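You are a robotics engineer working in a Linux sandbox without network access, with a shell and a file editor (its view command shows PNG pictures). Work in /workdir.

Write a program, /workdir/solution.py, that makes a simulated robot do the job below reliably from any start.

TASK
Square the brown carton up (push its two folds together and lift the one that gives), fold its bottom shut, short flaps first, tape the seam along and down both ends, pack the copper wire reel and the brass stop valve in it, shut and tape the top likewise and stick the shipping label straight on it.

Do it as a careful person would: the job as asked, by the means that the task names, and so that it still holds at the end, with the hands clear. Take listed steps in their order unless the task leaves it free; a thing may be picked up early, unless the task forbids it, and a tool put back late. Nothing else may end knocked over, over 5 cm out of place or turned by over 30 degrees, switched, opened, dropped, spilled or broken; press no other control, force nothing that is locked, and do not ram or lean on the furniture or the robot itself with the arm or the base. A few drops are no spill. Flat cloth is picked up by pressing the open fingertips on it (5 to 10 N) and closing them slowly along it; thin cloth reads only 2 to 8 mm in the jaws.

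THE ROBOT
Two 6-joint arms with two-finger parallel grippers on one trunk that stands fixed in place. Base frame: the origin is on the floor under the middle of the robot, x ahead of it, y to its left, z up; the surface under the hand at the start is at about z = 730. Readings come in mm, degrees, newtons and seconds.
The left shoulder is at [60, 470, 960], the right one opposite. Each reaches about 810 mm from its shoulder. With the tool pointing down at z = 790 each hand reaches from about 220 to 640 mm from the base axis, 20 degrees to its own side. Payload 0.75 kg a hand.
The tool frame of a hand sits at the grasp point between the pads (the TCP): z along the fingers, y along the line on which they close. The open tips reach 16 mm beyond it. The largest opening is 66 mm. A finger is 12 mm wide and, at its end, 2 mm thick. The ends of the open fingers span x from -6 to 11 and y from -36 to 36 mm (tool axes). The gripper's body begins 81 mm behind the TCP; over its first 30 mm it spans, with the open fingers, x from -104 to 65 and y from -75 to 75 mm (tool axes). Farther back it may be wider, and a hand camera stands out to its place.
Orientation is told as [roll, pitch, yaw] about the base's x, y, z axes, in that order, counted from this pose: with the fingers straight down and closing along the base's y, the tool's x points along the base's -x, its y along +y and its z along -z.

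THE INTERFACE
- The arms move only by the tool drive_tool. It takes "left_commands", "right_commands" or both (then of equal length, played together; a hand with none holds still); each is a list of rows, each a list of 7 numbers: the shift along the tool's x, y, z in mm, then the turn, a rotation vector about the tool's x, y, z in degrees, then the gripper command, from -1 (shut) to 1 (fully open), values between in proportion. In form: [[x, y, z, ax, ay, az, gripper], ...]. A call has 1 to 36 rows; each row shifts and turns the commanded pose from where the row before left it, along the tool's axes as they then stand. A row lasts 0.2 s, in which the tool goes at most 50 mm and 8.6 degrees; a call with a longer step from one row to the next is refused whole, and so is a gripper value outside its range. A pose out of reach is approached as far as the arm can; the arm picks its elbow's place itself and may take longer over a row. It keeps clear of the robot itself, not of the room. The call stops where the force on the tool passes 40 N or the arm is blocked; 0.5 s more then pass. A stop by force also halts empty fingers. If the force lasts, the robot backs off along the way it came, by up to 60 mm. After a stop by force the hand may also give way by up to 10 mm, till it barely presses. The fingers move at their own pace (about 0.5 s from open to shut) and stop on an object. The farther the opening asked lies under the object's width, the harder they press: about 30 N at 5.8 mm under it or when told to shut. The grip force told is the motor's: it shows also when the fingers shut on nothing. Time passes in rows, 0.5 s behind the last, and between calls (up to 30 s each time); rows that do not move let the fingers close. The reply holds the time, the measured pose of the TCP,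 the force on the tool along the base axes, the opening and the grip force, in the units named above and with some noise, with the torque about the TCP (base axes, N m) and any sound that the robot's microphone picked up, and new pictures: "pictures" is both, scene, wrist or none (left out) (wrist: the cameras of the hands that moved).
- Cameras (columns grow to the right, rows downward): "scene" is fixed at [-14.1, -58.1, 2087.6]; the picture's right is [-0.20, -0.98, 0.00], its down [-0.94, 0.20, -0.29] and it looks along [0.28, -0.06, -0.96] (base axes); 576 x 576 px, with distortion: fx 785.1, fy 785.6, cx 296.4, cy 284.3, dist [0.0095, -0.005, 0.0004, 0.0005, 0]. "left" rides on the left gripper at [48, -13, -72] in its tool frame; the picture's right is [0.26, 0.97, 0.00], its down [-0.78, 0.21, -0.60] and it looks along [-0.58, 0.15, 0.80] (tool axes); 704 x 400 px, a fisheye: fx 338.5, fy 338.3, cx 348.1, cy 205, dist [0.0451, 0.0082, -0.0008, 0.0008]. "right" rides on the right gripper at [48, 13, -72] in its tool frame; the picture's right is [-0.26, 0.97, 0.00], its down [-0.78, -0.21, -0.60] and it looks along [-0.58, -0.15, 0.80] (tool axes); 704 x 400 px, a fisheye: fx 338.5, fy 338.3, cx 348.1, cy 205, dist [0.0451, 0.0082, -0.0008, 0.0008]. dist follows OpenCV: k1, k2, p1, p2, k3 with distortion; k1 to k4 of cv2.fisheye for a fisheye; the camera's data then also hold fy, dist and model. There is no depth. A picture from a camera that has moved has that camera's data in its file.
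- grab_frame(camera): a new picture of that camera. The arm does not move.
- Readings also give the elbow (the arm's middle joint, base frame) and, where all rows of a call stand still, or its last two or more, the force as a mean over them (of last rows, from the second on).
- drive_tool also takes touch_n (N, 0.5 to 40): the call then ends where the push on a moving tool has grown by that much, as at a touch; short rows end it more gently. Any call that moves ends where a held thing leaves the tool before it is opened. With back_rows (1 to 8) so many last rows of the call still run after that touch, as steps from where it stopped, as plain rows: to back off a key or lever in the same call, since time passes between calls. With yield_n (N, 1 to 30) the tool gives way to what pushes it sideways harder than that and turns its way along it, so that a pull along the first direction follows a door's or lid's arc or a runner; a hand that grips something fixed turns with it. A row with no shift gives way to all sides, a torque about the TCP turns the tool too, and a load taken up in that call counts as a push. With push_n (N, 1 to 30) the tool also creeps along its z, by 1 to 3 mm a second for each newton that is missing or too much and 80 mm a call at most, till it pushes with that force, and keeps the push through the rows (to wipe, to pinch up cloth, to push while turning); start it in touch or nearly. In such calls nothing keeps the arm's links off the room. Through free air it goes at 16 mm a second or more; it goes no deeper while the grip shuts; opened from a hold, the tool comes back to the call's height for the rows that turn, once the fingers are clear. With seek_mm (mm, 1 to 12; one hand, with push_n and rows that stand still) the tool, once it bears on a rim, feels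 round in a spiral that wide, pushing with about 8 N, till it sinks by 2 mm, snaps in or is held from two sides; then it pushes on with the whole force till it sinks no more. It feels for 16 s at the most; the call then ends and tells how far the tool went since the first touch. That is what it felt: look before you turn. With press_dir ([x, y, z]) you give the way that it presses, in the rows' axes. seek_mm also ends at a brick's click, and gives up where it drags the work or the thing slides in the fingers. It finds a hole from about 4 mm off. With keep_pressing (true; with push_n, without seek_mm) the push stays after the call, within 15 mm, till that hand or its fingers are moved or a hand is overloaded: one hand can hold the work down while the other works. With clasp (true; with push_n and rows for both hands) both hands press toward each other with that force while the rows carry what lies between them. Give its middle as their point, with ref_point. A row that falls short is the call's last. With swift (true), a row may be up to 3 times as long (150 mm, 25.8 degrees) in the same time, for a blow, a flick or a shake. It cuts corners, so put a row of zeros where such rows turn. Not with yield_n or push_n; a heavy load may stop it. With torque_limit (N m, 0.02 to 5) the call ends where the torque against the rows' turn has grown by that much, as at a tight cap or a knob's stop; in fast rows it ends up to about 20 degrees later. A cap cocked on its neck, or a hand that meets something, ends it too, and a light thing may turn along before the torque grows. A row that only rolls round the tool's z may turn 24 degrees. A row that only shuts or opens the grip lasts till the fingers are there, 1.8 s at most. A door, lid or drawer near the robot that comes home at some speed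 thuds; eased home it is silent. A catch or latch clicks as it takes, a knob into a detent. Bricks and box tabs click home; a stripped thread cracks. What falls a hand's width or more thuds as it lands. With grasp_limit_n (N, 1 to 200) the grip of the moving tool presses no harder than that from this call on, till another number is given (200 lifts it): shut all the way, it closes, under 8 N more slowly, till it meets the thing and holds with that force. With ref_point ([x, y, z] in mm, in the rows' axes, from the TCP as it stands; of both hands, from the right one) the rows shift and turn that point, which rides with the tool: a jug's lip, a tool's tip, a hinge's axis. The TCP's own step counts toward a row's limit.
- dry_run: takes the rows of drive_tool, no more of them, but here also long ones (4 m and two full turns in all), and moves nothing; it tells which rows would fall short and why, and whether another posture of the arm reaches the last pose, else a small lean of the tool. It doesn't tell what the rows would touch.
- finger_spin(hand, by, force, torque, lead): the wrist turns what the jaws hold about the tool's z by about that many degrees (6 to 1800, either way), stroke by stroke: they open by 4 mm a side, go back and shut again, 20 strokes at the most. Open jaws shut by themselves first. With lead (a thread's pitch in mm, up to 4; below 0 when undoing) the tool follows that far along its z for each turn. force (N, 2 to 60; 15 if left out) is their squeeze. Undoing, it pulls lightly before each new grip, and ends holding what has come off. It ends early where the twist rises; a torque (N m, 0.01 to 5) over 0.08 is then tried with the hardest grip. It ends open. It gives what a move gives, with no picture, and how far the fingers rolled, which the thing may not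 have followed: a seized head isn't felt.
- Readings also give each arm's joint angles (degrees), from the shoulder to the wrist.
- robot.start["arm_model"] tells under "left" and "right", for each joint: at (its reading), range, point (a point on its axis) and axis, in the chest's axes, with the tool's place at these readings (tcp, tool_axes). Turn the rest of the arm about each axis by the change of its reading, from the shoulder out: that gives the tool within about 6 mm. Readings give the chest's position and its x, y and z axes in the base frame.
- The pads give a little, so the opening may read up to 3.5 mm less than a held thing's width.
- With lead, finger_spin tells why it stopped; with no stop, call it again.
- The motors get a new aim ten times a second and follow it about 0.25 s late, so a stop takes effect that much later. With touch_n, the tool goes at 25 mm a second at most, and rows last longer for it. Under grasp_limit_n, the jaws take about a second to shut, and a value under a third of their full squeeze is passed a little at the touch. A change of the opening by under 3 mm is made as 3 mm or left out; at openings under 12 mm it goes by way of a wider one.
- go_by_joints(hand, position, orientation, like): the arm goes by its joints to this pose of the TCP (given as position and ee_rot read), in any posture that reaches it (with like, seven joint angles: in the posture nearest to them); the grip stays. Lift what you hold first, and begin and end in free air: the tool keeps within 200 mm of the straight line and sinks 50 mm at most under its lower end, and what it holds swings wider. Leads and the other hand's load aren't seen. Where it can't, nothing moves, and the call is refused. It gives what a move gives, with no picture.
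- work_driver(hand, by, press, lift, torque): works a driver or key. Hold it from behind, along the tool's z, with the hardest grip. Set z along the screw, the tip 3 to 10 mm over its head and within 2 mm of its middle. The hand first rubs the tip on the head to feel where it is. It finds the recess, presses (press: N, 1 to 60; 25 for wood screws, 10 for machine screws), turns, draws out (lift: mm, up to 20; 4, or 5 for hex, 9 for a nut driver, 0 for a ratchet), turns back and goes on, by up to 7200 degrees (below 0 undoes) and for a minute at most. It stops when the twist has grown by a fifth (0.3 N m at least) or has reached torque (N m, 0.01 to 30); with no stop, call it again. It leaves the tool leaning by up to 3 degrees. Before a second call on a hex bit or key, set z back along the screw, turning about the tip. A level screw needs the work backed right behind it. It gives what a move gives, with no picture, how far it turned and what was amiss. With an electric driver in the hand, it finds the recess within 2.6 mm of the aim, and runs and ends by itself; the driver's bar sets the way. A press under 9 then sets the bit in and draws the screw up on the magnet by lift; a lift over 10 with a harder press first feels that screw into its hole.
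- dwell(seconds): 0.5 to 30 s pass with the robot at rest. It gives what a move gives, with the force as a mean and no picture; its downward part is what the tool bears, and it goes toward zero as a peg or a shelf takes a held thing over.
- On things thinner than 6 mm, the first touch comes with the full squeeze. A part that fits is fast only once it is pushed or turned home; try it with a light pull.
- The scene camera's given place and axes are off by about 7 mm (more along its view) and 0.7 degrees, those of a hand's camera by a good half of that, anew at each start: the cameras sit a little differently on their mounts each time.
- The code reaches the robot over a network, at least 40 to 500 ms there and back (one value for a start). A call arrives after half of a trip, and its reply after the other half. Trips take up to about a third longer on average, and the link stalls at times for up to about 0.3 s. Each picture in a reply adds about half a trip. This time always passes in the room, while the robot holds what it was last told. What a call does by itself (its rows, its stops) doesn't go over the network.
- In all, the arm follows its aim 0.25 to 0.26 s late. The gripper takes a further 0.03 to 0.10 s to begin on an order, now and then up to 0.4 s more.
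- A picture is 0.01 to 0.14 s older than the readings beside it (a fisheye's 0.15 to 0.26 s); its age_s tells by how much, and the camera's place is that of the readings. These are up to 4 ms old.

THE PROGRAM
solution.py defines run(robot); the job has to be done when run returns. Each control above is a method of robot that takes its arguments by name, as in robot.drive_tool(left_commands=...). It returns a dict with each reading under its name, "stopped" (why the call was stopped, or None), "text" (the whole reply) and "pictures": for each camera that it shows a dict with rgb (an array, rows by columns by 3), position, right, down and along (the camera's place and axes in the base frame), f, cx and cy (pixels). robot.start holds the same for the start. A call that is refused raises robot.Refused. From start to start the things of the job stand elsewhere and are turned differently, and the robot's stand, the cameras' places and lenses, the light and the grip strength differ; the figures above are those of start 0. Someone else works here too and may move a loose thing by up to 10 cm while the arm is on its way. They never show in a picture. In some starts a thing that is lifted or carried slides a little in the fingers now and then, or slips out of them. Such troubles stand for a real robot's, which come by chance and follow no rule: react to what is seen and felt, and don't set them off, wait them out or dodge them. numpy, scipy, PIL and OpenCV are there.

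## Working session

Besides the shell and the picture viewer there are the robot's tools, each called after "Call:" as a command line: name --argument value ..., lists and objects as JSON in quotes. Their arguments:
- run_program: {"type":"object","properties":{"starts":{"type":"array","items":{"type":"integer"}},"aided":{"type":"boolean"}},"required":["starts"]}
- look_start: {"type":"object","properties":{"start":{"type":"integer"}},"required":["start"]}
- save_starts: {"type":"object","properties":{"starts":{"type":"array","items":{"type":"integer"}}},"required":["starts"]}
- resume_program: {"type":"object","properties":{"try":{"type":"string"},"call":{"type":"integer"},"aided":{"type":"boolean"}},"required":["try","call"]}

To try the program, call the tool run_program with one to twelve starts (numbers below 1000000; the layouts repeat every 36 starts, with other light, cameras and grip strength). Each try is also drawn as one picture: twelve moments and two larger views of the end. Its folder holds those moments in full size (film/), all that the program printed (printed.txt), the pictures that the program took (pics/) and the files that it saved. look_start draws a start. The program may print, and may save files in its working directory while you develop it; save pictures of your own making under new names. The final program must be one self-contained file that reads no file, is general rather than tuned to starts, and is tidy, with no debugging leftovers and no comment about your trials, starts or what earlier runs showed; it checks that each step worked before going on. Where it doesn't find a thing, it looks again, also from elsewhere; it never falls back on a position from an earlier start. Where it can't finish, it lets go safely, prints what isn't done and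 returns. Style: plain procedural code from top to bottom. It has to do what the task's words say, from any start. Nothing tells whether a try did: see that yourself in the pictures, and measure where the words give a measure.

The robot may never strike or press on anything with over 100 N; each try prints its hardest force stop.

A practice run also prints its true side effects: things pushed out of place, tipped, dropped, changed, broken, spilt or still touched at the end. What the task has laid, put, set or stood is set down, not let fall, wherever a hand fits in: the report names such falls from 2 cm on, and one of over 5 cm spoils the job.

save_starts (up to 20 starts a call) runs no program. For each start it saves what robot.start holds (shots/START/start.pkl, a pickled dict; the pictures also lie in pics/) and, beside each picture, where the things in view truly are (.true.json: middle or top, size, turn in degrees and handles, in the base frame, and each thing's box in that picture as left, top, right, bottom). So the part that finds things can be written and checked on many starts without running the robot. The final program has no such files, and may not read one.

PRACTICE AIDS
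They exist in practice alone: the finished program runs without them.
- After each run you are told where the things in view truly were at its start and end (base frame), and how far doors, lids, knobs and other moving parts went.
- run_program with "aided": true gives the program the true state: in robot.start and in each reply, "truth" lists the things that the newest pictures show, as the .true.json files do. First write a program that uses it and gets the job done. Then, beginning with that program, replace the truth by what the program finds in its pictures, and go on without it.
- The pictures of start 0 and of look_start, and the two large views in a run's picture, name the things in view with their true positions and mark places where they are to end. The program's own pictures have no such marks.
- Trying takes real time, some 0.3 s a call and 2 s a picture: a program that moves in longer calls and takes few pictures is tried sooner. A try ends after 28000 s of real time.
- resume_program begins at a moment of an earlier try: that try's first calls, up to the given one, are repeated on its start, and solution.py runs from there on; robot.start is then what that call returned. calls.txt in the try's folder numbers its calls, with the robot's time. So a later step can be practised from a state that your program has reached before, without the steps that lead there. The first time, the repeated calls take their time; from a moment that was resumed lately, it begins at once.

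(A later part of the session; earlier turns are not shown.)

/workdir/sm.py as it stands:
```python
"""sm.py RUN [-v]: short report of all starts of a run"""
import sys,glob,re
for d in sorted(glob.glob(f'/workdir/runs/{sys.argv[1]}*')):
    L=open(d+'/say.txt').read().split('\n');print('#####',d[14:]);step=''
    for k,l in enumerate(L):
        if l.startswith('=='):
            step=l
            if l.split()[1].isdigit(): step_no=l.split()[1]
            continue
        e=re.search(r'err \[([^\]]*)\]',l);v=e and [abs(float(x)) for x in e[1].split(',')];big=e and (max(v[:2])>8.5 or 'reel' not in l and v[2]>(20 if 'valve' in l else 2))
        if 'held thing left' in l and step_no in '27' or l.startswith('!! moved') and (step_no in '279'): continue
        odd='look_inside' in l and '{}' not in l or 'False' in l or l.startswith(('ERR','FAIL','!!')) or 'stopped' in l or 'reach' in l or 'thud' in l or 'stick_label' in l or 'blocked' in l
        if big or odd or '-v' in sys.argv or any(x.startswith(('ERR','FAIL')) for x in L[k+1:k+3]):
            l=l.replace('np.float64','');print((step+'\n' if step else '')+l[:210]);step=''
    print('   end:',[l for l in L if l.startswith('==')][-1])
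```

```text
truly, at the start (base frame, mm): brown carton middle [408.0, -43.0, 732.0], turned -94.0 degrees; copper wire reel middle [331.0, 189.0, 749.0], turned -27.0 degrees; brown carton inside top [363.0, -40.0, 808.0], turned -94.0 degrees; brass stop valve middle [443.0, 182.0, 750.0], turned -67.0 degrees; shipping label middle [548.0, 258.0, 805.0], turned -122.0 degrees; brown carton front bottom flap middle [319.0, -37.0, 732.0], turned to 0.0 degrees (shut 90.0, open 0.0); brown carton left bottom flap middle [326.0, -2.0, 738.0], turned to 0.0 degrees (shut 90.0, open 0.0); terminal block middle [407.0, 383.0, 748.0], turned -90.0 degrees; brown carton back bottom flap middle [308.0, -186.0, 741.0], turned to 0.0 degrees (shut 90.0, open 0.0); label feeder middle [570.0, 245.0, 767.0], turned -122.0 degrees; brown carton left wall middle [410.0, -8.0, 738.0], turned to 2.0 degrees (shut 90.0, open 0.0); brown carton back wall middle [396.0, -193.0, 741.0], turned to 178.0 degrees (shut 90.0, open 0.0); shaft cap middle [469.0, 425.0, 746.0], turned -90.0 degrees; terminal cover middle [531.0, 386.0, 751.0], turned -90.0 degrees; thumb nut middle [407.0, 480.0, 747.0], turned 90.0 degrees; brown carton left top flap middle [495.0, -15.0, 738.0], turned to 0.0 degrees (shut 90.0, open 0.0)
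truly, at the end (base frame, mm): brown carton middle [386.0, -73.0, 782.0], turned 7.0 degrees; shipping label middle [394.0, -125.0, 835.0], turned -82.0 degrees; thumb nut middle [407.0, 480.0, 747.0], turned 90.0 degrees; thumb nut middle [469.0, 480.0, 747.0], turned 90.0 degrees; ball bearing middle [407.0, 535.0, 745.0], turned -90.0 degrees; terminal block middle [407.0, 383.0, 748.0], turned -90.0 degrees; shaft cap middle [469.0, 425.0, 746.0], turned -90.0 degrees; ball bearing middle [469.0, 535.0, 745.0], turned -90.0 degrees; thumb nut middle [531.0, 480.0, 747.0], turned 90.0 degrees; motor parts board middle [500.0, 452.0, 735.0], turned -90.0 degrees; terminal cover middle [531.0, 386.0, 751.0], turned -90.0 degrees; brown carton back top flap middle [398.0, -188.0, 833.0], turned to 90.1 degrees (shut 90.0, open 0.0); red tape gun middle [548.0, -428.0, 759.0], turned 11.0 degrees; shaft sleeve middle [531.0, 535.0, 745.0], turned -90.0 degrees; capacitor middle [593.0, 425.0, 766.0], turned -90.0 degrees; brown carton back wall middle [403.0, -226.0, 782.0], turned to 88.7 degrees (shut 90.0, open 0.0)
truly, parts that move: brown carton front bottom flap turns from 90 (shut) to 0 (open) degrees: 0 at the start, -1.5 to 90.5 on the way, 90 at the end; brown carton left bottom flap turns from 90 (shut) to 0 (open) degrees: 0 at the start, 0 to 151.5 on the way, 89.7 at the end; brown carton back bottom flap turns from 90 (shut) to 0 (open) degrees: 0 at the start, 0 to 90.8 on the way, 90 at the end; brown carton left wall turns from 90 (shut) to 0 (open) degrees: 2 at the start, 2 to 135 on the way, 91.3 at the end; brown carton back wall turns from 90 (shut) to 0 (open) degrees: 178 at the start, 45 to 178 on the way, 88.7 at the end; brown carton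 left top flap turns from 90 (shut) to 0 (open) degrees: 0 at the start, 0 to 146.9 on the way, 90 at the end; brown carton back top flap turns from 90 (shut) to 0 (open) degrees: 0 at the start, -54.1 to 90.8 on the way, 90.1 at the end; brown carton front top flap turns from 90 (shut) to 0 (open) degrees: 0 at the start, -49.9 to 90.5 on the way, 90.3 at the end

start 15: the program ran to its end; ended at 1110 s after 367 calls; force stops 0; side effects: none; picture: runs/101_start15/film.png
truly, at the start (base frame, mm): copper wire reel middle [297.0, 229.0, 749.0], turned 164.0 degrees; brown carton inside top [451.0, -60.0, 808.0], turned -90.0 degrees; brass stop valve middle [330.0, 86.0, 750.0], turned -7.0 degrees; shipping label middle [555.0, 148.0, 805.0], turned -78.0 degrees; brown carton back bottom flap middle [407.0, -210.0, 741.0], turned to 0.0 degrees (shut 90.0, open 0.0); brown carton front bottom flap middle [407.0, -60.0, 732.0], turned to 0.0 degrees (shut 90.0, open 0.0); brown carton left bottom flap middle [411.0, -25.0, 738.0], turned to 0.0 degrees (shut 90.0, open 0.0); brown carton back wall middle [495.0, -210.0, 741.0], turned to 178.0 degrees (shut 90.0, open 0.0); brown carton left wall middle [496.0, -25.0, 738.0], turned to 2.0 degrees (shut 90.0, open 0.0); terminal block middle [357.0, 333.0, 748.0], turned -90.0 degrees; brown carton back top flap middle [584.0, -210.0, 741.0], turned to 0.0 degrees (shut 90.0, open 0.0); brown carton front top flap middle [585.0, -60.0, 732.0], turned to 0.0 degrees (shut 90.0, open 0.0); brown carton left top flap middle [581.0, -25.0, 738.0], turned to 0.0 degrees (shut 90.0, open 0.0); terminal cover middle [481.0, 336.0, 751.0], turned -90.0 degrees; shaft cap middle [419.0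, 375.0, 746.0], turned -90.0 degrees; label feeder middle [580.0, 154.0, 767.0], turned -78.0 degrees
truly, at the end (base frame, mm): brown carton middle [387.0, -77.0, 782.0], turned 8.0 degrees; shipping label middle [395.0, -125.0, 835.0], turned -82.0 degrees; thumb nut middle [419.0, 430.0, 747.0], turned 90.0 degrees; ball bearing middle [419.0, 485.0, 745.0], turned -90.0 degrees; thumb nut middle [357.0, 430.0, 747.0], turned 90.0 degrees; ball bearing middle [357.0, 485.0, 745.0], turned -90.0 degrees; thumb nut middle [481.0, 430.0, 747.0], turned 90.0 degrees; shaft sleeve middle [481.0, 485.0, 745.0], turned -90.0 degrees; shaft cap middle [419.0, 375.0, 746.0], turned -90.0 degrees; red tape gun middle [511.0, -483.0, 759.0], turned -5.0 degrees; motor parts board middle [450.0, 402.0, 735.0], turned -90.0 degrees; capacitor middle [543.0, 375.0, 766.0], turned -90.0 degrees; terminal block middle [357.0, 333.0, 748.0], turned -90.0 degrees; terminal cover middle [481.0, 336.0, 751.0], turned -90.0 degrees; thumb nut middle [543.0, 430.0, 747.0], turned 90.0 degrees; dust collar middle [543.0, 485.0, 744.0], turned -90.0 degrees
truly, parts that move: brown carton back bottom flap turns from 90 (shut) to 0 (open) degrees: 0 at the start, 0 to 90.7 on the way, 90 at the end; brown carton front bottom flap turns from 90 (shut) to 0 (open) degrees: 0 at the start, -1.5 to 90.5 on the way, 90 at the end; brown carton left bottom flap turns from 90 (shut) to 0 (open) degrees: 0 at the start, 0 to 148.6 on the way, 89.7 at the end; brown carton back wall turns from 90 (shut) to 0 (open) degrees: 178 at the start, 45 to 178 on the way, 88.7 at the end; brown carton left wall turns from 90 (shut) to 0 (open) degrees: 2 at the start, 2 to 135 on the way, 91.3 at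 the end; brown carton back top flap turns from 90 (shut) to 0 (open) degrees: 0 at the start, -56 to 90.8 on the way, 90.1 at the end; brown carton front top flap turns from 90 (shut) to 0 (open) degrees: 0 at the start, -49.1 to 90.5 on the way, 90.3 at the end; brown carton left top flap turns from 90 (shut) to 0 (open) degrees: 0 at the start, 0 to 144.8 on the way, 90.1 at the end

start 16: the program ran to its end; ended at 1218 s after 475 calls; force stops 0; side effects: none; picture: runs/101_start16/film.png
truly, at the start (base frame, mm): brown carton middle [456.0, -146.0, 732.0], turned -78.0 degrees; copper wire reel middle [377.0, 70.0, 749.0], turned 142.0 degrees; brown carton inside top [412.0, -155.0, 808.0], turned -78.0 degrees; brass stop valve middle [282.0, 25.0, 750.0], turned 178.0 degrees; shipping label middle [510.0, 87.0, 805.0], turned -62.0 degrees; brown carton back bottom flap middle [400.0, -311.0, 741.0], turned to 0.0 degrees (shut 90.0, open 0.0); brown carton back wall middle [487.0, -293.0, 741.0], turned to 178.0 degrees (shut 90.0, open 0.0); brown carton back top flap middle [573.0, -275.0, 741.0], turned to 0.0 degrees (shut 90.0, open 0.0); label feeder middle [533.0, 99.0, 767.0], turned -62.0 degrees; red tape gun middle [448.0, -501.0, 759.0], turned 12.0 degrees; brown carton front bottom flap middle [369.0, -165.0, 732.0], turned to 0.0 degrees (shut 90.0, open 0.0); brown carton left bottom flap middle [365.0, -129.0, 738.0], turned to 0.0 degrees (shut 90.0, open 0.0); terminal block middle [357.0, 283.0, 748.0], turned -90.0 degrees; brown carton left wall middle [449.0, -112.0, 738.0], turned to 2.0 degrees (shut 90.0, open 0.0); brown carton front top flap middle [543.0, -128.0, 732.0], turned to 0.0 degrees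 (shut 90.0, open 0.0); brown carton left top flap middle [532.0, -94.0, 738.0], turned to 0.0 degrees (shut 90.0, open 0.0)
truly, at the end (base frame, mm): brown carton middle [385.0, -67.0, 782.0], turned 7.0 degrees; shipping label middle [393.0, -116.0, 835.0], turned -82.0 degrees; red tape gun middle [465.0, -492.0, 759.0], turned 13.0 degrees; ball bearing middle [419.0, 435.0, 745.0], turned -90.0 degrees; ball bearing middle [357.0, 435.0, 745.0], turned -90.0 degrees; thumb nut middle [419.0, 380.0, 747.0], turned 90.0 degrees; thumb nut middle [357.0, 380.0, 747.0], turned 90.0 degrees; shaft sleeve middle [481.0, 435.0, 745.0], turned -90.0 degrees; thumb nut middle [481.0, 380.0, 747.0], turned 90.0 degrees; shaft cap middle [419.0, 325.0, 746.0], turned -90.0 degrees; motor foot middle [460.0, 595.0, 786.0], turned -90.0 degrees; dust collar middle [543.0, 435.0, 744.0], turned -90.0 degrees; motor parts board middle [450.0, 352.0, 735.0], turned -90.0 degrees; thumb nut middle [543.0, 380.0, 747.0], turned 90.0 degrees; capacitor middle [543.0, 325.0, 766.0], turned -90.0 degrees; brown carton back top flap middle [398.0, -182.0, 833.0], turned to 90.1 degrees (shut 90.0, open 0.0)
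truly, parts that move: brown carton back bottom flap turns from 90 (shut) to 0 (open) degrees: 0 at the start, 0 to 90.9 on the way, 90 at the end; brown carton back wall turns from 90 (shut) to 0 (open) degrees: 178 at the start, 45 to 178 on the way, 89.3 at the end; brown carton back top flap turns from 90 (shut) to 0 (open) degrees: 0 at the start, -53.1 to 91 on the way, 90.1 at the end; brown carton front bottom flap turns from 90 (shut) to 0 (open) degrees: 0 at the start, -1.5 to 90.6 on the way, 90 at the end; brown carton left bottom flap turns from 90 (shut) to 0 (open) degrees: 0 at the start, 0 to 149.1 on the way, 89.7 at the end; brown carton left wall turns from 90 (shut) to 0 (open) degrees: 2 at the start, 2 to 135 on the way, 90.7 at the end; brown carton front top flap turns from 90 (shut) to 0 (open) degrees: 0 at the start, -51.3 to 90.5 on the way, 90.3 at the end; brown carton left top flap turns from 90 (shut) to 0 (open) degrees: 0 at the start, 0 to 148.7 on the way, 90 at the end

start 17: the program ran to its end; ended at 977 s after 367 calls; force stops 0; side effects: none; picture: runs/101_start17/film.png
truly, at the start (base frame, mm): brown carton middle [470.0, -80.0, 732.0], turned -90.0 degrees; copper wire reel middle [327.0, 241.0, 749.0], turned -43.0 degrees; brown carton inside top [425.0, -80.0, 808.0], turned -90.0 degrees; brass stop valve middle [321.0, 79.0, 750.0], turned 32.0 degrees; shipping label middle [565.0, 155.0, 805.0], turned -90.0 degrees; brown carton front bottom flap middle [381.0, -80.0, 732.0], turned to 0.0 degrees (shut 90.0, open 0.0); brown carton left bottom flap middle [385.0, -45.0, 738.0], turned to 0.0 degrees (shut 90.0, open 0.0); brown carton back bottom flap middle [381.0, -230.0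, 741.0], turned to 0.0 degrees (shut 90.0, open 0.0); brown carton left wall middle [470.0, -45.0, 738.0], turned to 2.0 degrees (shut 90.0, open 0.0); brown carton back wall middle [470.0, -230.0, 741.0], turned to 178.0 degrees (shut 90.0, open 0.0); terminal block middle [407.0, 333.0, 748.0], turned -90.0 degrees; brown carton left top flap middle [555.0, -45.0, 738.0], turned to 0.0 degrees (shut 90.0, open 0.0); brown carton front top flap middle [559.0, -80.0, 732.0], turned to 0.0 degrees (shut 90.0, open 0.0); shaft cap middle [469.0, 375.0, 746.0], turned -90.0 degrees; terminal cover middle [531.0, 336.0, 751.0], turned -90.0 degrees; label feeder middle [591.0, 155.0, 767.0], turned -90.0 degrees
truly, at the end (base frame, mm): brown carton middle [384.0, -68.0, 782.0], turned 7.0 degrees; shipping label middle [393.0, -115.0, 835.0], turned -83.0 degrees; thumb nut middle [407.0, 430.0, 747.0], turned 90.0 degrees; ball bearing middle [407.0, 485.0, 745.0], turned -90.0 degrees; thumb nut middle [469.0, 430.0, 747.0], turned 90.0 degrees; ball bearing middle [469.0, 485.0, 745.0], turned -90.0 degrees; red tape gun middle [502.0, -453.0, 759.0], turned 5.0 degrees; shaft cap middle [469.0, 375.0, 746.0], turned -90.0 degrees; thumb nut middle [531.0, 430.0, 747.0], turned 90.0 degrees; shaft sleeve middle [531.0, 485.0, 745.0], turned -90.0 degrees; terminal block middle [407.0, 333.0, 748.0], turned -90.0 degrees; motor parts board middle [500.0, 402.0, 735.0], turned -90.0 degrees; brown carton back top flap middle [397.0, -183.0, 833.0], turned to 90.3 degrees (shut 90.0, open 0.0); terminal cover middle [531.0, 336.0, 751.0], turned -90.0 degrees; capacitor middle [593.0, 375.0, 766.0], turned -90.0 degrees; thumb nut middle [593.0, 430.0, 747.0], turned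 90.0 degrees
truly, parts that move: brown carton front bottom flap turns from 90 (shut) to 0 (open) degrees: 0 at the start, -1.5 to 90.6 on the way, 90 at the end; brown carton left bottom flap turns from 90 (shut) to 0 (open) degrees: 0 at the start, 0 to 149.3 on the way, 89.7 at the end; brown carton back bottom flap turns from 90 (shut) to 0 (open) degrees: 0 at the start, 0 to 90.8 on the way, 90 at the end; brown carton left wall turns from 90 (shut) to 0 (open) degrees: 2 at the start, 2 to 135 on the way, 90.6 at the end; brown carton back wall turns from 90 (shut) to 0 (open) degrees: 178 at the start, 45 to 178 on the way, 89.4 at the end; brown carton left top flap turns from 90 (shut) to 0 (open) degrees: 0 at the start, 0 to 148.4 on the way, 92 at the end; brown carton front top flap turns from 90 (shut) to 0 (open) degrees: 0 at the start, -51.4 to 90.7 on the way, 90.5 at the end; brown carton back top flap turns from 90 (shut) to 0 (open) degrees: 0 at the start, -54.5 to 91.3 on the way, 90.3 at the end

start 18: the program ran to its end; ended at 1397 s after 452 calls; force stops 0; side effects: none; picture: runs/101_start18/film.png
truly, at the start (base frame, mm): copper wire reel middle [368.0, 197.0, 749.0], turned -160.0 degrees; brown carton inside top [379.0, -66.0, 808.0], turned -117.0 degrees; brass stop valve middle [273.0, 56.0, 750.0], turned -86.0 degrees; shipping label middle [513.0, 153.0, 805.0], turned -75.0 degrees; brown carton back wall middle [352.0, -220.0, 741.0], turned to 178.0 degrees (shut 90.0, open 0.0); brown carton left wall middle [435.0, -54.0, 738.0], turned to 2.0 degrees (shut 90.0, open 0.0); brown carton back top flap middle [431.0, -260.0, 741.0], turned to 0.0 degrees (shut 90.0, open 0.0); brown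 carton back bottom flap middle [272.0, -180.0, 741.0], turned to 0.0 degrees (shut 90.0, open 0.0); brown carton front top flap middle [498.0, -126.0, 732.0], turned to 0.0 degrees (shut 90.0, open 0.0); brown carton front bottom flap middle [340.0, -46.0, 732.0], turned to 0.0 degrees (shut 90.0, open 0.0); brown carton left top flap middle [511.0, -93.0, 738.0], turned to 0.0 degrees (shut 90.0, open 0.0); brown carton left bottom flap middle [359.0, -16.0, 738.0], turned to 0.0 degrees (shut 90.0, open 0.0); terminal block middle [357.0, 333.0, 748.0], turned -90.0 degrees; label feeder middle [539.0, 159.0, 767.0], turned -75.0 degrees; terminal cover middle [481.0, 336.0, 751.0], turned -90.0 degrees; shaft cap middle [419.0, 375.0, 746.0], turned -90.0 degrees
truly, at the end (base frame, mm): brown carton middle [391.0, -71.0, 782.0], turned 9.0 degrees; shipping label middle [403.0, -122.0, 835.0], turned -80.0 degrees; thumb nut middle [419.0, 430.0, 747.0], turned 90.0 degrees; ball bearing middle [419.0, 485.0, 745.0], turned -90.0 degrees; thumb nut middle [357.0, 430.0, 747.0], turned 90.0 degrees; ball bearing middle [357.0, 485.0, 745.0], turned -90.0 degrees; thumb nut middle [481.0, 430.0, 747.0], turned 90.0 degrees; shaft sleeve middle [481.0, 485.0, 745.0], turned -90.0 degrees; shaft cap middle [419.0, 375.0, 746.0], turned -90.0 degrees; motor parts board middle [450.0, 402.0, 735.0], turned -90.0 degrees; capacitor middle [543.0, 375.0, 766.0], turned -90.0 degrees; terminal block middle [357.0, 333.0, 748.0], turned -90.0 degrees; terminal cover middle [481.0, 336.0, 751.0], turned -90.0 degrees; thumb nut middle [543.0, 430.0, 747.0], turned 90.0 degrees; red tape gun middle [559.0, -480.0, 759.0], turned -8.0 degrees; dust collar middle [543.0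, 485.0, 744.0], turned -90.0 degrees
truly, parts that move: brown carton back wall turns from 90 (shut) to 0 (open) degrees: 178 at the start, 45 to 178 on the way, 89.2 at the end; brown carton left wall turns from 90 (shut) to 0 (open) degrees: 2 at the start, 2 to 135 on the way, 90.8 at the end; brown carton back top flap turns from 90 (shut) to 0 (open) degrees: 0 at the start, -52.2 to 90.8 on the way, 90.1 at the end; brown carton back bottom flap turns from 90 (shut) to 0 (open) degrees: 0 at the start, 0 to 90.8 on the way, 90 at the end; brown carton front top flap turns from 90 (shut) to 0 (open) degrees: 0 at the start, -51.8 to 90.4 on the way, 90.3 at the end; brown carton front bottom flap turns from 90 (shut) to 0 (open) degrees: 0 at the start, -1.5 to 90.6 on the way, 90 at the end; brown carton left top flap turns from 90 (shut) to 0 (open) degrees: 0 at the start, 0 to 143.9 on the way, 90 at the end; brown carton left bottom flap turns from 90 (shut) to 0 (open) degrees: 0 at the start, 0 to 148.7 on the way, 89.7 at the end

start 19: the program ran to its end; ended at 1361 s after 507 calls; force stops 0; side effects: carton back top is still touched; carton front top is still touched; picture: runs/101_start19/film.png
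truly, at the start (base frame, mm): copper wire reel middle [348.0, 133.0, 749.0], turned 59.0 degrees; brown carton inside top [455.0, -66.0, 808.0], turned -126.0 degrees; brass stop valve middle [324.0, 62.0, 750.0], turned 177.0 degrees; shipping label middle [550.0, 119.0, 805.0], turned -82.0 degrees; brown carton back wall middle [404.0, -214.0, 741.0], turned to 178.0 degrees (shut 90.0, open 0.0); brown carton back bottom flap middle [332.0, -162.0, 741.0], turned to 0.0 degrees (shut 90.0, open 0.0); brown carton left bottom flap middle [443.0, -14.0, 738.0], turned to 0.0 degrees (shut 90.0, open 0.0); brown carton back top flap middle [476.0, -265.0, 741.0], turned to 0.0 degrees (shut 90.0, open 0.0); brown carton front bottom flap middle [419.0, -40.0, 732.0], turned to 0.0 degrees (shut 90.0, open 0.0); terminal block middle [357.0, 333.0, 748.0], turned -90.0 degrees; label feeder middle [576.0, 122.0, 767.0], turned -82.0 degrees; brown carton left wall middle [512.0, -63.0, 738.0], turned to 2.0 degrees (shut 90.0, open 0.0); brown carton front top flap middle [563.0, -144.0, 732.0], turned to 0.0 degrees (shut 90.0, open 0.0); terminal cover middle [481.0, 336.0, 751.0], turned -90.0 degrees; brown carton left top flap middle [581.0, -113.0, 738.0], turned to 0.0 degrees (shut 90.0, open 0.0); shaft cap middle [419.0, 375.0, 746.0], turned -90.0 degrees
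truly, at the end (base frame, mm): brown carton middle [395.0, -70.0, 782.0], turned 7.0 degrees; shipping label middle [550.0, 119.0, 805.0], turned -82.0 degrees; brown carton left top flap middle [330.0, -157.0, 821.0], turned to 102.2 degrees (shut 90.0, open 0.0); brown carton front top flap middle [400.0, -108.0, 833.0], turned to 90.7 degrees (shut 90.0, open 0.0); brown carton back top flap middle [409.0, -185.0, 832.0], turned to 91.0 degrees (shut 90.0, open 0.0); brown carton left wall middle [293.0, -161.0, 782.0], turned to 90.5 degrees (shut 90.0, open 0.0); brown carton back wall middle [413.0, -223.0, 782.0], turned to 89.5 degrees (shut 90.0, open 0.0); brown carton right top flap middle [478.0, -137.0, 823.0], turned to 99.0 degrees (shut 90.0, open 0.0); brown carton back bottom flap middle [409.0, -185.0, 732.0], turned to 90.0 degrees (shut 90.0, open 0.0); brown carton right wall middle [515.0, -132.0, 782.0], turned to 90.5 degrees (shut 90.0, open 0.0); label feeder middle [576.0, 122.0, 767.0], turned -82.0 degrees; red tape gun middle [572.0, -436.0, 759.0], turned 6.0 degrees
truly, parts that move: brown carton back wall turns from 90 (shut) to 0 (open) degrees: 178 at the start, 45 to 178 on the way, 89.5 at the end; brown carton back bottom flap turns from 90 (shut) to 0 (open) degrees: 0 at the start, 0 to 90.9 on the way, 90 at the end; brown carton left bottom flap turns from 90 (shut) to 0 (open) degrees: 0 at the start, 0 to 151.8 on the way, 89.7 at the end; brown carton back top flap turns from 90 (shut) to 0 (open) degrees: 0 at the start, -54.2 to 91.2 on the way, 91 at the end; brown carton front bottom flap turns from 90 (shut) to 0 (open) degrees: 0 at the start, -1.5 to 90.7 on the way, 90 at the end; brown carton left wall turns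 from 90 (shut) to 0 (open) degrees: 2 at the start, 2 to 135 on the way, 90.5 at the end; brown carton front top flap turns from 90 (shut) to 0 (open) degrees: 0 at the start, -52.3 to 90.9 on the way, 90.7 at the end; brown carton left top flap turns from 90 (shut) to 0 (open) degrees: 0 at the start, 0 to 145.6 on the way, 102.2 at the end
```

```bash
cd /workdir && python3 sm.py 101
```

```text
##### 101_start10
== 6 call 207 t593.8
   look_inside #225 {'reel': [-20.0, -39.0, 5]} [(0.68), (0.13)] true [([384.0, -175.0, 755.0], 5), ([340.0, 173.0, 750.0], 0)]
!! moved #230 brass stop valve [340.0, 173.0, 750.0] 158.0 -> [295.0, 117.0, 750.0] 177.0 tilt 0 hand 89
   spot valve [301. 117. -27.] err [5.8, 0.4, -23.9] sc 0.80
   #254 t708.9 stopped in row 7 (right hand): the held thing left the tool; the commanded pose is now the measured one 
!! a move was cut short (stopped in row 7 (right hand): the held thing left the tool; the commanded pose is now t [('pack', 1868), ('pick', 1833), ('go', 281)]
== t1 call 256 t710.9
   spot valve False  sc 0.39
   look_inside #292 {'reel': [-19.0, -39.0, 5]} [(0.69), (0.14)] true [([384.0, -175.0, 755.0], 5), ([258.0, 83.0, 747.0], 60)]
   spot valve False  sc 0.35
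   spot valve False  sc 0.32
   spot valve False  sc 0.31
   spot valve False  sc 0.30
!! the valve is not where it was [('pack', 1868), ('pick', 1823), ('hover_over', 1692)]
== t2 call 301 t811.1
   spot valve False  sc 0.37
   look_inside #337 {'reel': [-19.0, -39.0, 5]} [(0.69), (0.21)] true [([384.0, -175.0, 755.0], 5), ([258.0, 83.0, 747.0], 60)]
   spot valve False  sc 0.35
   spot valve False  sc 0.36
   spot valve False  sc 0.34
   spot valve False  sc 0.31
!! the valve is not where it was [('pack', 1868), ('pick', 1823), ('hover_over', 1692)]
== t3 call 346 t898.4
   spot valve False  sc 0.39
   look_inside #382 {'reel': [-19.0, -39.0, 5]} [(0.69), (0.19)] true [([384.0, -175.0, 755.0], 5), ([258.0, 83.0, 747.0], 60)]
   spot valve [271.  74.  63.] err [13.2, -8.9, 3.8] sc 0.67
   spot valve [262.  74.  58.] err [3.7, -9.5, -1.2] sc 0.52
   spot valve [262.  67.  61.] err [3.7, -16.2, 1.8] sc 0.55
!! the valve is not where it was [('pack', 1868), ('pick', 1823), ('hover_over', 1692)]
== t4 call 395 t989.7
ERR KeyboardInterrupt() [('accomplish', 1972), ('print', 2089)]
   end: == err call 395 t989.7
##### 101_start11
== 0 call 2 t1.7
   spot gun [ 454. -453.    6.] err [9.9, 5.2, 0.5] sc 0.82
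== 3 call 140 t329.5
   spot gun [ 454. -451.    6.] err [10.2, 6.9, 0.8] sc 0.75
   spot gun [ 455. -451.    6.] err [10.9, 6.9, 0.8] sc 0.70
== 6 call 219 t567.3
   look_inside #237 {'reel': [20.0, -45.0, 5]} [(0.7), (0.13)] true [([423.0, -189.0, 755.0], 5), ([477.0, 59.0, 750.0], 0)]
   look_inside #267 {'reel': [21.0, -45.0, 5], 'valve': [-8.0, 27.0, -70]} [(0.71), (0.84)] true [([423.0, -189.0, 755.0], 5), ([387.0, -119.0, 754.0], 0)]
== 8 call 291 t751.0
   spot gun [ 460. -448.    6.] err [10.4, 7.3, -0.3] sc 0.74
   spot gun [ 460. -448.    6.] err [10.4, 7.3, 0.5] sc 0.73
   seen True [399.9, -132.0] yaw 8.2 sh 0 fl [90. 90. 90. 90.] sc 0.26 err [3.9, 28.0, 0.2] true sh -1 [92. 91. 90. 90.] z52
   spot gun [ 460. -447.    6.] err [10.1, 7.0, -0.0] sc 0.75
   spot gun [ 461. -447.    7.] err [11.1, 6.7, 0.6] sc 0.70
!! the tape does not pay out [('tape_seam', 1781), ('lay_strip', 1760)]
== t1 call 377 t969.2
   spot gun [ 456. -449.    6.] err [9.3, 6.0, 0.1] sc 0.83
   spot gun [ 457. -449.    7.] err [10.3, 6.0, 1.4] sc 0.74
   spot gun [ 458. -449.    8.] err [11.0, 6.3, 1.6] sc 0.69
== 10 call 495 t1238.6
   stick_label #511 [2.5, 2.5, 0.0, 0.6] sc 0.81 true [418.0, -87.0, 835.0] -90.0
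   end: == 11 call 512 t1315.0
##### 101_start12
== 3 call 116 t341.3
   #140 t407.9 stopped in row 11 (right hand): the force on the tool passed its limit at 40 N (the readings are from after the stop); t 
!! a move was cut short (stopped in row 11 (right hand): the force on the tool passed its limit at 40 N (the read [('tape_seam', 1781), ('lay_strip', 1753), ('go', 281)]
== t1 call 142 t409.8
   #145 t420.9 stopped in row 2 (right hand): the force on the tool passed its limit at 40 N (the readings are from after the stop); th 
!! a move was cut short (stopped in row 2 (right hand): the force on the tool passed its limit at 40 N (the readi [('let_go', 1943), ('put_gun_back', 1720), ('approach', 1158), ('travel', 428), ('sweep', 407)]
== t2 call 147 t422.8
   #150 t433.7 stopped in row 3 (right hand): the force on the tool passed its limit at 40 N (the readings are from after the stop); th 
!! a move was cut short (stopped in row 3 (right hand): the force on the tool passed its limit at 40 N (the readi [('let_go', 1943), ('put_gun_back', 1720), ('approach', 1158), ('travel', 428), ('sweep', 407)]
== t3 call 152 t435.5
   #155 t445.9 stopped in row 4 (right hand): the force on the tool passed its limit at 40 N (the readings are from after the stop); th 
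!! a move was cut short (stopped in row 4 (right hand): the force on the tool passed its limit at 40 N (the readi [('let_go', 1943), ('put_gun_back', 1720), ('approach', 1158), ('travel', 428), ('sweep', 407)]
== t4 call 157 t447.8
ERR KeyboardInterrupt() [('accomplish', 1972), ('print', 2089)]
   end: == err call 157 t447.8
##### 101_start13
== 6 call 194 t526.4
   look_inside #226 {'reel': [18.0, 38.0, 4]} [(0.69), (0.16)] true [([418.0, -100.0, 755.0], 5), ([443.0, 182.0, 750.0], 0)]
   look_inside #256 {'reel': [18.0, 38.0, 4], 'valve': [-11.0, -28.0, 137]} [(0.7), (0.84)] true [([418.0, -100.0, 755.0], 5), ([391.0, -168.0, 756.0], 4)]
== 10 call 350 t932.0
   stick_label #367 [0.5, -1.0, 0.0, 1.1] sc 0.77 true [394.0, -125.0, 835.0] -82.0
   end: == 11 call 368 t1020.7
##### 101_start15
== 6 call 206 t618.6
   look_inside #224 {'valve': [10.0, 26.0, 22]} [(0.23), (0.85)] true [([297.0, 229.0, 749.0], 0), ([411.0, -115.0, 756.0], 3)]
   look_inside #254 {'valve': [10.0, 26.0, 20], 'reel': [-20.0, -46.0, 5]} [(0.71), (0.85)] true [([384.0, -191.0, 755.0], 5), ([411.0, -115.0, 756.0], 3)]
== 10 call 350 t1027.6
   stick_label #366 [0.0, 3.5, 0.0, 0.6] sc 0.86 true [395.0, -125.0, 835.0] -82.0
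   end: == 11 call 367 t1110.0
##### 101_start16
== 6 call 244 t653.7
   look_inside #276 {'reel': [-19.0, -45.0, 5]} [(0.72), (0.21)] true [([384.0, -183.0, 755.0], 5), ([315.0, 117.0, 750.0], 0)]
   #299 t786.7 stopped in row 5 (right hand): the held thing left the tool; the commanded pose is now the measured one 
!! a move was cut short (stopped in row 5 (right hand): the held thing left the tool; the commanded pose is now t [('pack', 1868), ('pick', 1833), ('go', 281)]
== t1 call 301 t788.3
   look_inside #339 {'reel': [-21.0, -48.0, 6]} [(0.73), (0.24)] true [([384.0, -183.0, 755.0], 5), ([316.0, 67.0, 750.0], 0)]
   look_inside #355 {'reel': [-20.0, -48.0, 6], 'valve': [8.0, 26.0, 99]} [(0.72), (0.84)] true [([384.0, -183.0, 755.0], 5), ([406.0, -107.0, 754.0], 0)]
== 10 call 458 t1140.6
   stick_label #474 [1.5, 1.0, 0.0, 0.6] sc 0.81 true [393.0, -116.0, 835.0] -82.0
   end: == 11 call 475 t1217.6
##### 101_start17
== 6 call 205 t531.0
   look_inside #223 {'valve': [9.0, 25.0, 18]} [(0.22), (0.86)] true [([327.0, 241.0, 749.0], 0), ([410.0, -110.0, 756.0], 3)]
   look_inside #253 {'valve': [10.0, 25.0, 18], 'reel': [-21.0, -41.0, 5]} [(0.7), (0.86)] true [([382.0, -178.0, 755.0], 6), ([410.0, -110.0, 756.0], 3)]
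== 10 call 350 t900.3
   stick_label #366 [2.0, 4.0, 0.0, 0.0] sc 0.78 true [393.0, -115.0, 835.0] -83.0
   end: == 11 call 367 t976.9
##### 101_start18
== 6 call 227 t687.7
   look_inside #245 {'valve': [-12.0, -27.0, 96]} [(0.23), (0.82)] true [([368.0, 197.0, 749.0], 0), ([395.0, -163.0, 754.0], 0)]
   look_inside #275 {'reel': [21.0, 38.0, 6], 'valve': [-12.0, -27.0, 106]} [(0.69), (0.82)] true [([421.0, -95.0, 755.0], 5), ([395.0, -163.0, 754.0], 0)]
== 10 call 435 t1311.0
   stick_label #451 [3.0, -0.5, 0.0, 0.6] sc 0.86 true [403.0, -122.0, 835.0] -80.0
   end: == 11 call 452 t1397.1
##### 101_start19
== 3 call 150 t432.2
   #183 t531.5 stopped in row 33 (right hand): the held thing left the tool; the commanded pose is now the measured one rip, rip, rip, rip, snap
!! a move was cut short (stopped in row 33 (right hand): the held thing left the tool; the commanded pose is now  [('tape_seam', 1781), ('lay_strip', 1758), ('go', 281)]
== t1 call 185 t533.8
!! moved #196 brown carton [414.0, -32.0, 856.0] -178.0 -> [414.0, -47.0, 857.0] -178.0 tilt 91 hand 190
!! moved #196 red tape gun [345.0, -162.0, 935.0] 4.0 -> [372.0, -206.0, 940.0] 12.0 tilt 173 hand 134
!! moved #199 brown carton [414.0, -47.0, 857.0] -178.0 -> [414.0, -20.0, 856.0] -180.0 tilt 90 hand 262
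   #199 t574.7  thud
   #238 t657.2 stopped in row 12 (right hand): the held thing left the tool; the commanded pose is now the measured one 
!! a move was cut short (stopped in row 12 (right hand): the held thing left the tool; the commanded pose is now  [('tape_seam', 1780), ('take_gun', 1713), ('go', 281)]
== t2 call 240 t659.4
   press_on_wall #303 T-0.78 w22.9 rip, rip, rip, rip, snapthudrip
== 6 call 363 t991.4
!! moved #370 copper wire reel [348.0, 133.0, 749.0] 59.0 -> [404.0, 133.0, 749.0] 58.0 tilt 0 hand 81
   look_inside #395 {'valve': [-11.0, -28.0, -71]} [(0.22), (0.77)] true [([404.0, 133.0, 749.0], 0), ([400.0, -166.0, 754.0], 0)]
   look_inside #427 {'reel': [20.0, 37.0, 5], 'valve': [-10.0, -28.0, 122]} [(0.7), (0.77)] true [([426.0, -98.0, 755.0], 5), ([400.0, -166.0, 754.0], 0)]
== 8 call 453 t1230.0
!! there is no room to lift the gun [('tape_seam', 1780), ('take_gun', 1701), ('hover_over', 1684), ('way_for', 1697), ('best_lifting_way', 1175), ('choose', 1144)]
== t3 call 463 t1266.6
!! there is no room to lift the gun [('tape_seam', 1780), ('take_gun', 1701), ('hover_over', 1684), ('way_for', 1697), ('best_lifting_way', 1175), ('choose', 1144)]
== t4 call 507 t1359.5
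ERR KeyboardInterrupt() [('accomplish', 1972), ('print', 2089)]
   end: == err call 507 t1359.5
##### 101_start2
== 6 call 215 t619.3
!! moved #222 copper wire reel [370.0, 153.0, 749.0] -125.0 -> [358.0, 80.0, 749.0] -131.0 tilt 0 hand 91
   spot reel [592. 112.   0.] err [233.6, 31.8, -49.0] sc 0.54
!! the left hand cannot get at the reel [('pack', 1866), ('pass_on', 1852), ('pick', 1823), ('hover_over', 1684), ('way_for', 1819)]
== t1 call 224 t644.6
   look_inside #278 {'reel': [21.0, 38.0, 5]} [(0.71), (0.22)] true [([426.0, -99.0, 755.0], 5), ([316.0, 252.0, 750.0], 0)]
   look_inside #308 {'reel': [21.0, 38.0, 5], 'valve': [-10.0, -28.0, 15]} [(0.69), (0.74)] true [([426.0, -99.0, 755.0], 5), ([398.0, -169.0, 756.0], 3)]
== 9 call 390 t1081.0
   spot label [504. 210. -90.] err [-1.1, -0.8, -3.3] sc 0.57
== 10 call 400 t1110.7
   stick_label #416 [0.5, 3.5, 0.0, 2.8] sc 0.75 true [403.0, -117.0, 835.0] -81.0
   end: == 11 call 417 t1193.7
##### 101_start7
== 3 call 121 t307.0
   seen True [414.3, -97.6] yaw 1.2 sh 0 fl [90. 90. 90. 90.] sc 0.28 err [-0.2, 26.4, 0.2] true sh 1 [94. 94. 90. 90.] z126
== 6 call 273 t742.6
   look_inside #305 {'valve': [10.0, 27.0, -20]} [(0.25), (0.86)] true [([379.0, 207.0, 749.0], 0), ([412.0, -112.0, 756.0], 4)]
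   look_inside #335 {'valve': [10.0, 27.0, -27], 'reel': [-17.0, -36.0, 5]} [(0.68), (0.86)] true [([387.0, -178.0, 755.0], 5), ([412.0, -112.0, 756.0], 4)]
== 10 call 437 t1161.2
   stick_label #455 [4.5, -1.0, 0.0, -1.7] sc 0.82 true [401.0, -127.0, 835.0] -86.0
   end: == 11 call 456 t1248.6
##### 101_start8
== 6 call 215 t592.8
!! moved #222 brass stop valve [327.0, 80.0, 750.0] -10.0 -> [370.0, 16.0, 750.0] -2.0 tilt 0 hand 93
   spot valve [351.  70.  21.] err [-18.6, 54.1, 22.9] sc 0.59
   spot valve [373.  75.  24.] err [2.8, 59.2, 25.9] sc 0.57
!! the right hand cannot get at the valve [('pack', 1868), ('pick', 1823), ('hover_over', 1686), ('way_for', 1819)]
== t1 call 230 t617.8
   look_inside #298 {'valve': [8.0, -34.0, 94]} [(0.2), (0.84)] true [([417.0, 96.0, 749.0], 0), ([414.0, -182.0, 754.0], 0)]
   look_inside #328 {'valve': [8.0, -34.0, -80], 'reel': [-20.0, 41.0, 7]} [(0.66), (0.84)] true [([375.0, -110.0, 755.0], 6), ([414.0, -182.0, 754.0], 0)]
== 10 call 442 t1108.8
   stick_label #458 [2.5, 6.5, 0.0, -0.6] sc 0.82 true [425.0, -85.0, 835.0] -89.0
   end: == 11 call 459 t1185.9
```

```bash
cd /workdir && sed -n '/== 3/,$p' runs/101_start12/say.txt | cut -c1-220; python3 t27.py 101_start12 'red tape gun' 128 157 right | cut -c1-220; cat t27.py t16.py
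```

```text
== 3 call 116 t341.3
   seen True [414.2, -38.1] yaw 2.5 sh 0 fl [90. 90. 90. 90.] sc 0.37 err [-2.3, -1.1, -0.5] true sh -0 [98. 98. 89. 91.] z126
   spot gun [ 433. -320.   -4.] err [-3.8, 1.2, -1.1] sc 0.72
   spot gun [ 434. -320.   -3.] err [-3.1, 1.2, 0.0] sc 0.73
   take_gun #134 w 0.0 21.8
   #140 t407.9 stopped in row 11 (right hand): the force on the tool passed its limit at 40 N (the readings are from after the stop); t 
!! a move was cut short (stopped in row 11 (right hand): the force on the tool passed its limit at 40 N (the read [('tape_seam', 1781), ('lay_strip', 1753), ('go', 281)]
== t1 call 142 t409.8
   #145 t420.9 stopped in row 2 (right hand): the force on the tool passed its limit at 40 N (the readings are from after the stop); th 
!! a move was cut short (stopped in row 2 (right hand): the force on the tool passed its limit at 40 N (the readi [('let_go', 1943), ('put_gun_back', 1720), ('approach', 1158), ('travel', 428), ('sweep', 407)]
== t2 call 147 t422.8
   #150 t433.7 stopped in row 3 (right hand): the force on the tool passed its limit at 40 N (the readings are from after the stop); th 
!! a move was cut short (stopped in row 3 (right hand): the force on the tool passed its limit at 40 N (the readi [('let_go', 1943), ('put_gun_back', 1720), ('approach', 1158), ('travel', 428), ('sweep', 407)]
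== t3 call 152 t435.5
   #155 t445.9 stopped in row 4 (right hand): the force on the tool passed its limit at 40 N (the readings are from after the stop); th 
!! a move was cut short (stopped in row 4 (right hand): the force on the tool passed its limit at 40 N (the readi [('let_go', 1943), ('put_gun_back', 1720), ('approach', 1158), ('travel', 428), ('sweep', 407)]
== t4 call 157 t447.8
ERR KeyboardInterrupt() [('accomplish', 1972), ('print', 2089)]
== err call 157 t447.8
128 drive_tool 384.7 r[ 400. -331.  801.] F[1. 0. 3.] w65.8 ([437.0, -321.0, 759.0], -3.0, 0)  
129 grab_frame None ([437.0, -321.0, 759.0], -3.0, 0)  
130 drive_tool 387.8 r[ 400. -329.  765.] F[2. 1. 3.] w42.9 ([437.0, -321.0, 759.0], -3.0, 0)  
131 drive_tool 389.5 r[ 400. -329.  765.] F[-1.  0.  4.] w21.8 ([437.0, -319.0, 759.0], -4.0, 0)  
132 grab_frame None ([437.0, -319.0, 759.0], -4.0, 0)  
133 drive_tool 397.6 r[ 431. -251.  868.] F[2. 1. 1.] w21.8 ([492.0, -262.0, 868.0], -13.0, 90)  
134 drive_tool 400.3 r[ 434. -251.  997.] F[ -0.   0. -10.] w21.8 ([491.0, -261.0, 999.0], -13.0, 90)  
135 drive_tool 402.9 r[ 558.  -17. 1112.] F[-15.  -7.  -6.] w21.8 ([592.0, -18.0, 1093.0], 7.0, 91)  
136 grab_frame None ([592.0, -19.0, 1093.0], 7.0, 91)  
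137 grab_frame None ([592.0, -19.0, 1093.0], 7.0, 91)  
138 grab_frame None ([593.0, -19.0, 1093.0], 7.0, 91)  
139 drive_tool 405.0 r[ 559.  -18. 1112.] F[-14.  -8.  -6.] w21.8 ([593.0, -19.0, 1093.0], 7.0, 91)  
140 drive_tool 407.9 r[539. -22. 984.] F[-8. -4. -4.] w21.8 ([574.0, -23.0, 959.0], -7.0, 89)  stopped in row 11 (right hand): the force on the tool passed its limit at 40 N (the readings are from after the stop); the co
141 go_by_joints 408.9 r[539. -22. 983.] F[-6. -4. -3.] w21.8 ([574.0, -23.0, 959.0], -7.0, 89)  
142 go_by_joints 409.8 r[539. -22. 984.] F[-2. -1. -5.] w21.8 ([574.0, -23.0, 960.0], -6.0, 89)  
143 drive_tool 412.6 r[539. -22. 985.] F[-2. -0. -4.] w21.8 ([574.0, -23.0, 961.0], -6.0, 89)  
144 drive_tool 415.1 r[ 545.  -20. 1001.] F[ 25.  11. -18.] w21.8 ([577.0, -22.0, 975.0], -27.0, 87)  
145 drive_tool 420.9 r[546. -24. 997.] F[-8. -5. -4.] w21.8 ([577.0, -26.0, 971.0], -37.0, 87)  stopped in row 2 (right hand): the force on the tool passed its limit at 40 N (the readings are from after the stop); the co
146 go_by_joints 421.8 r[546. -24. 997.] F[-9. -5. -4.] w21.8 ([577.0, -26.0, 971.0], -37.0, 87)  
147 go_by_joints 422.8 r[546. -23. 998.] F[ 0. -1. -4.] w21.8 ([577.0, -26.0, 972.0], -36.0, 87)  
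148 drive_tool 425.9 r[546. -24. 999.] F[-1.  0. -5.] w21.8 ([577.0, -26.0, 973.0], -36.0, 87)  
149 drive_tool 428.4 r[ 553.  -21. 1027.] F[ 20.   9. -14.] w21.8 ([581.0, -24.0, 999.0], -75.0, 86)  
150 drive_tool 433.7 r[ 553.  -24. 1024.] F[-6. -4. -4.] w21.8 ([581.0, -27.0, 996.0], -74.0, 85)  stopped in row 3 (right hand): the force on the tool passed its limit at 40 N (the readings are from after the stop); the
151 go_by_joints 434.6 r[ 552.  -23. 1024.] F[-7. -4. -4.] w21.8 ([580.0, -26.0, 996.0], -74.0, 85)  
152 go_by_joints 435.5 r[ 552.  -23. 1024.] F[-2. -1. -6.] w21.8 ([580.0, -26.0, 997.0], -78.0, 85)  
153 drive_tool 438.3 r[ 553.  -23. 1025.] F[-2. -0. -5.] w21.8 ([580.0, -26.0, 997.0], -77.0, 86)  
154 drive_tool 440.8 r[ 557.  -21. 1066.] F[ 13.   7. -10.] w21.8 ([582.0, -25.0, 1037.0], -97.0, 85)  
155 drive_tool 445.9 r[ 560.  -35. 1037.] F[-10.  -5.  -5.] w21.8 ([586.0, -39.0, 1008.0], -87.0, 84)  stopped in row 4 (right hand): the force on the tool passed its limit at 40 N (the readings are from after the stop);
156 go_by_joints 446.9 r[ 558.  -33. 1037.] F[-10.  -5.  -4.] w21.8 ([584.0, -37.0, 1009.0], -86.0, 84)  
157 go_by_joints 447.8 r[ 558.  -32. 1039.] F[ 7.  3. -4.] w21.8 ([584.0, -36.0, 1011.0], -89.0, 84)  
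exec(open('/workdir/off.py').read())
run=sorted(glob.glob(f'/workdir/runs/{sys.argv[1]}*'))[0];D=pickle.load(open(run+'/log.pkl','rb'));name=sys.argv[2]
first=min(pickle.load(open(f,'rb'))['moves'] for f in glob.glob(run+'/cp_*.pkl'));first=first if first>2 else 0
for i,r in enumerate(D['log']):
    if not int(sys.argv[3])<=i+first<=int(sys.argv[4]): continue
    t=[t for t in r.get('truth') or [] if name in t['name']]
    print(i+first,r['control'],r.get('time_s'),*[f"{h[0]}{np.array(r[h+'_position']).round()} F{np.array(r[h+'_force']).round()} w{r[h+'_gripper_width']}" for h in sys.argv[5:] if h+'_position' in r],t and (t[0]['centre'],t[0]['yaw'],t[0]['tilt']),r.get('heard') or '',r.get('stopped') or '')
exec(open('/workdir/off.py').read())
run=sys.argv[1];d=state(run,sys.argv[2]);V,_=load(run,d['STATE']['errors']);a,b=int(sys.argv[3]),int(sys.argv[4])
V=[v for v in V if a<=v['index']<=b];print([(v['index'],v['camera']) for v in V])
sheet([v['rgb'] if v['camera']!='scene' else cv2.resize(v['rgb'][130:380,80:520],(704,400)) for v in V],3,float(sys.argv[5]) if len(sys.argv)>5 else 0.7)
```

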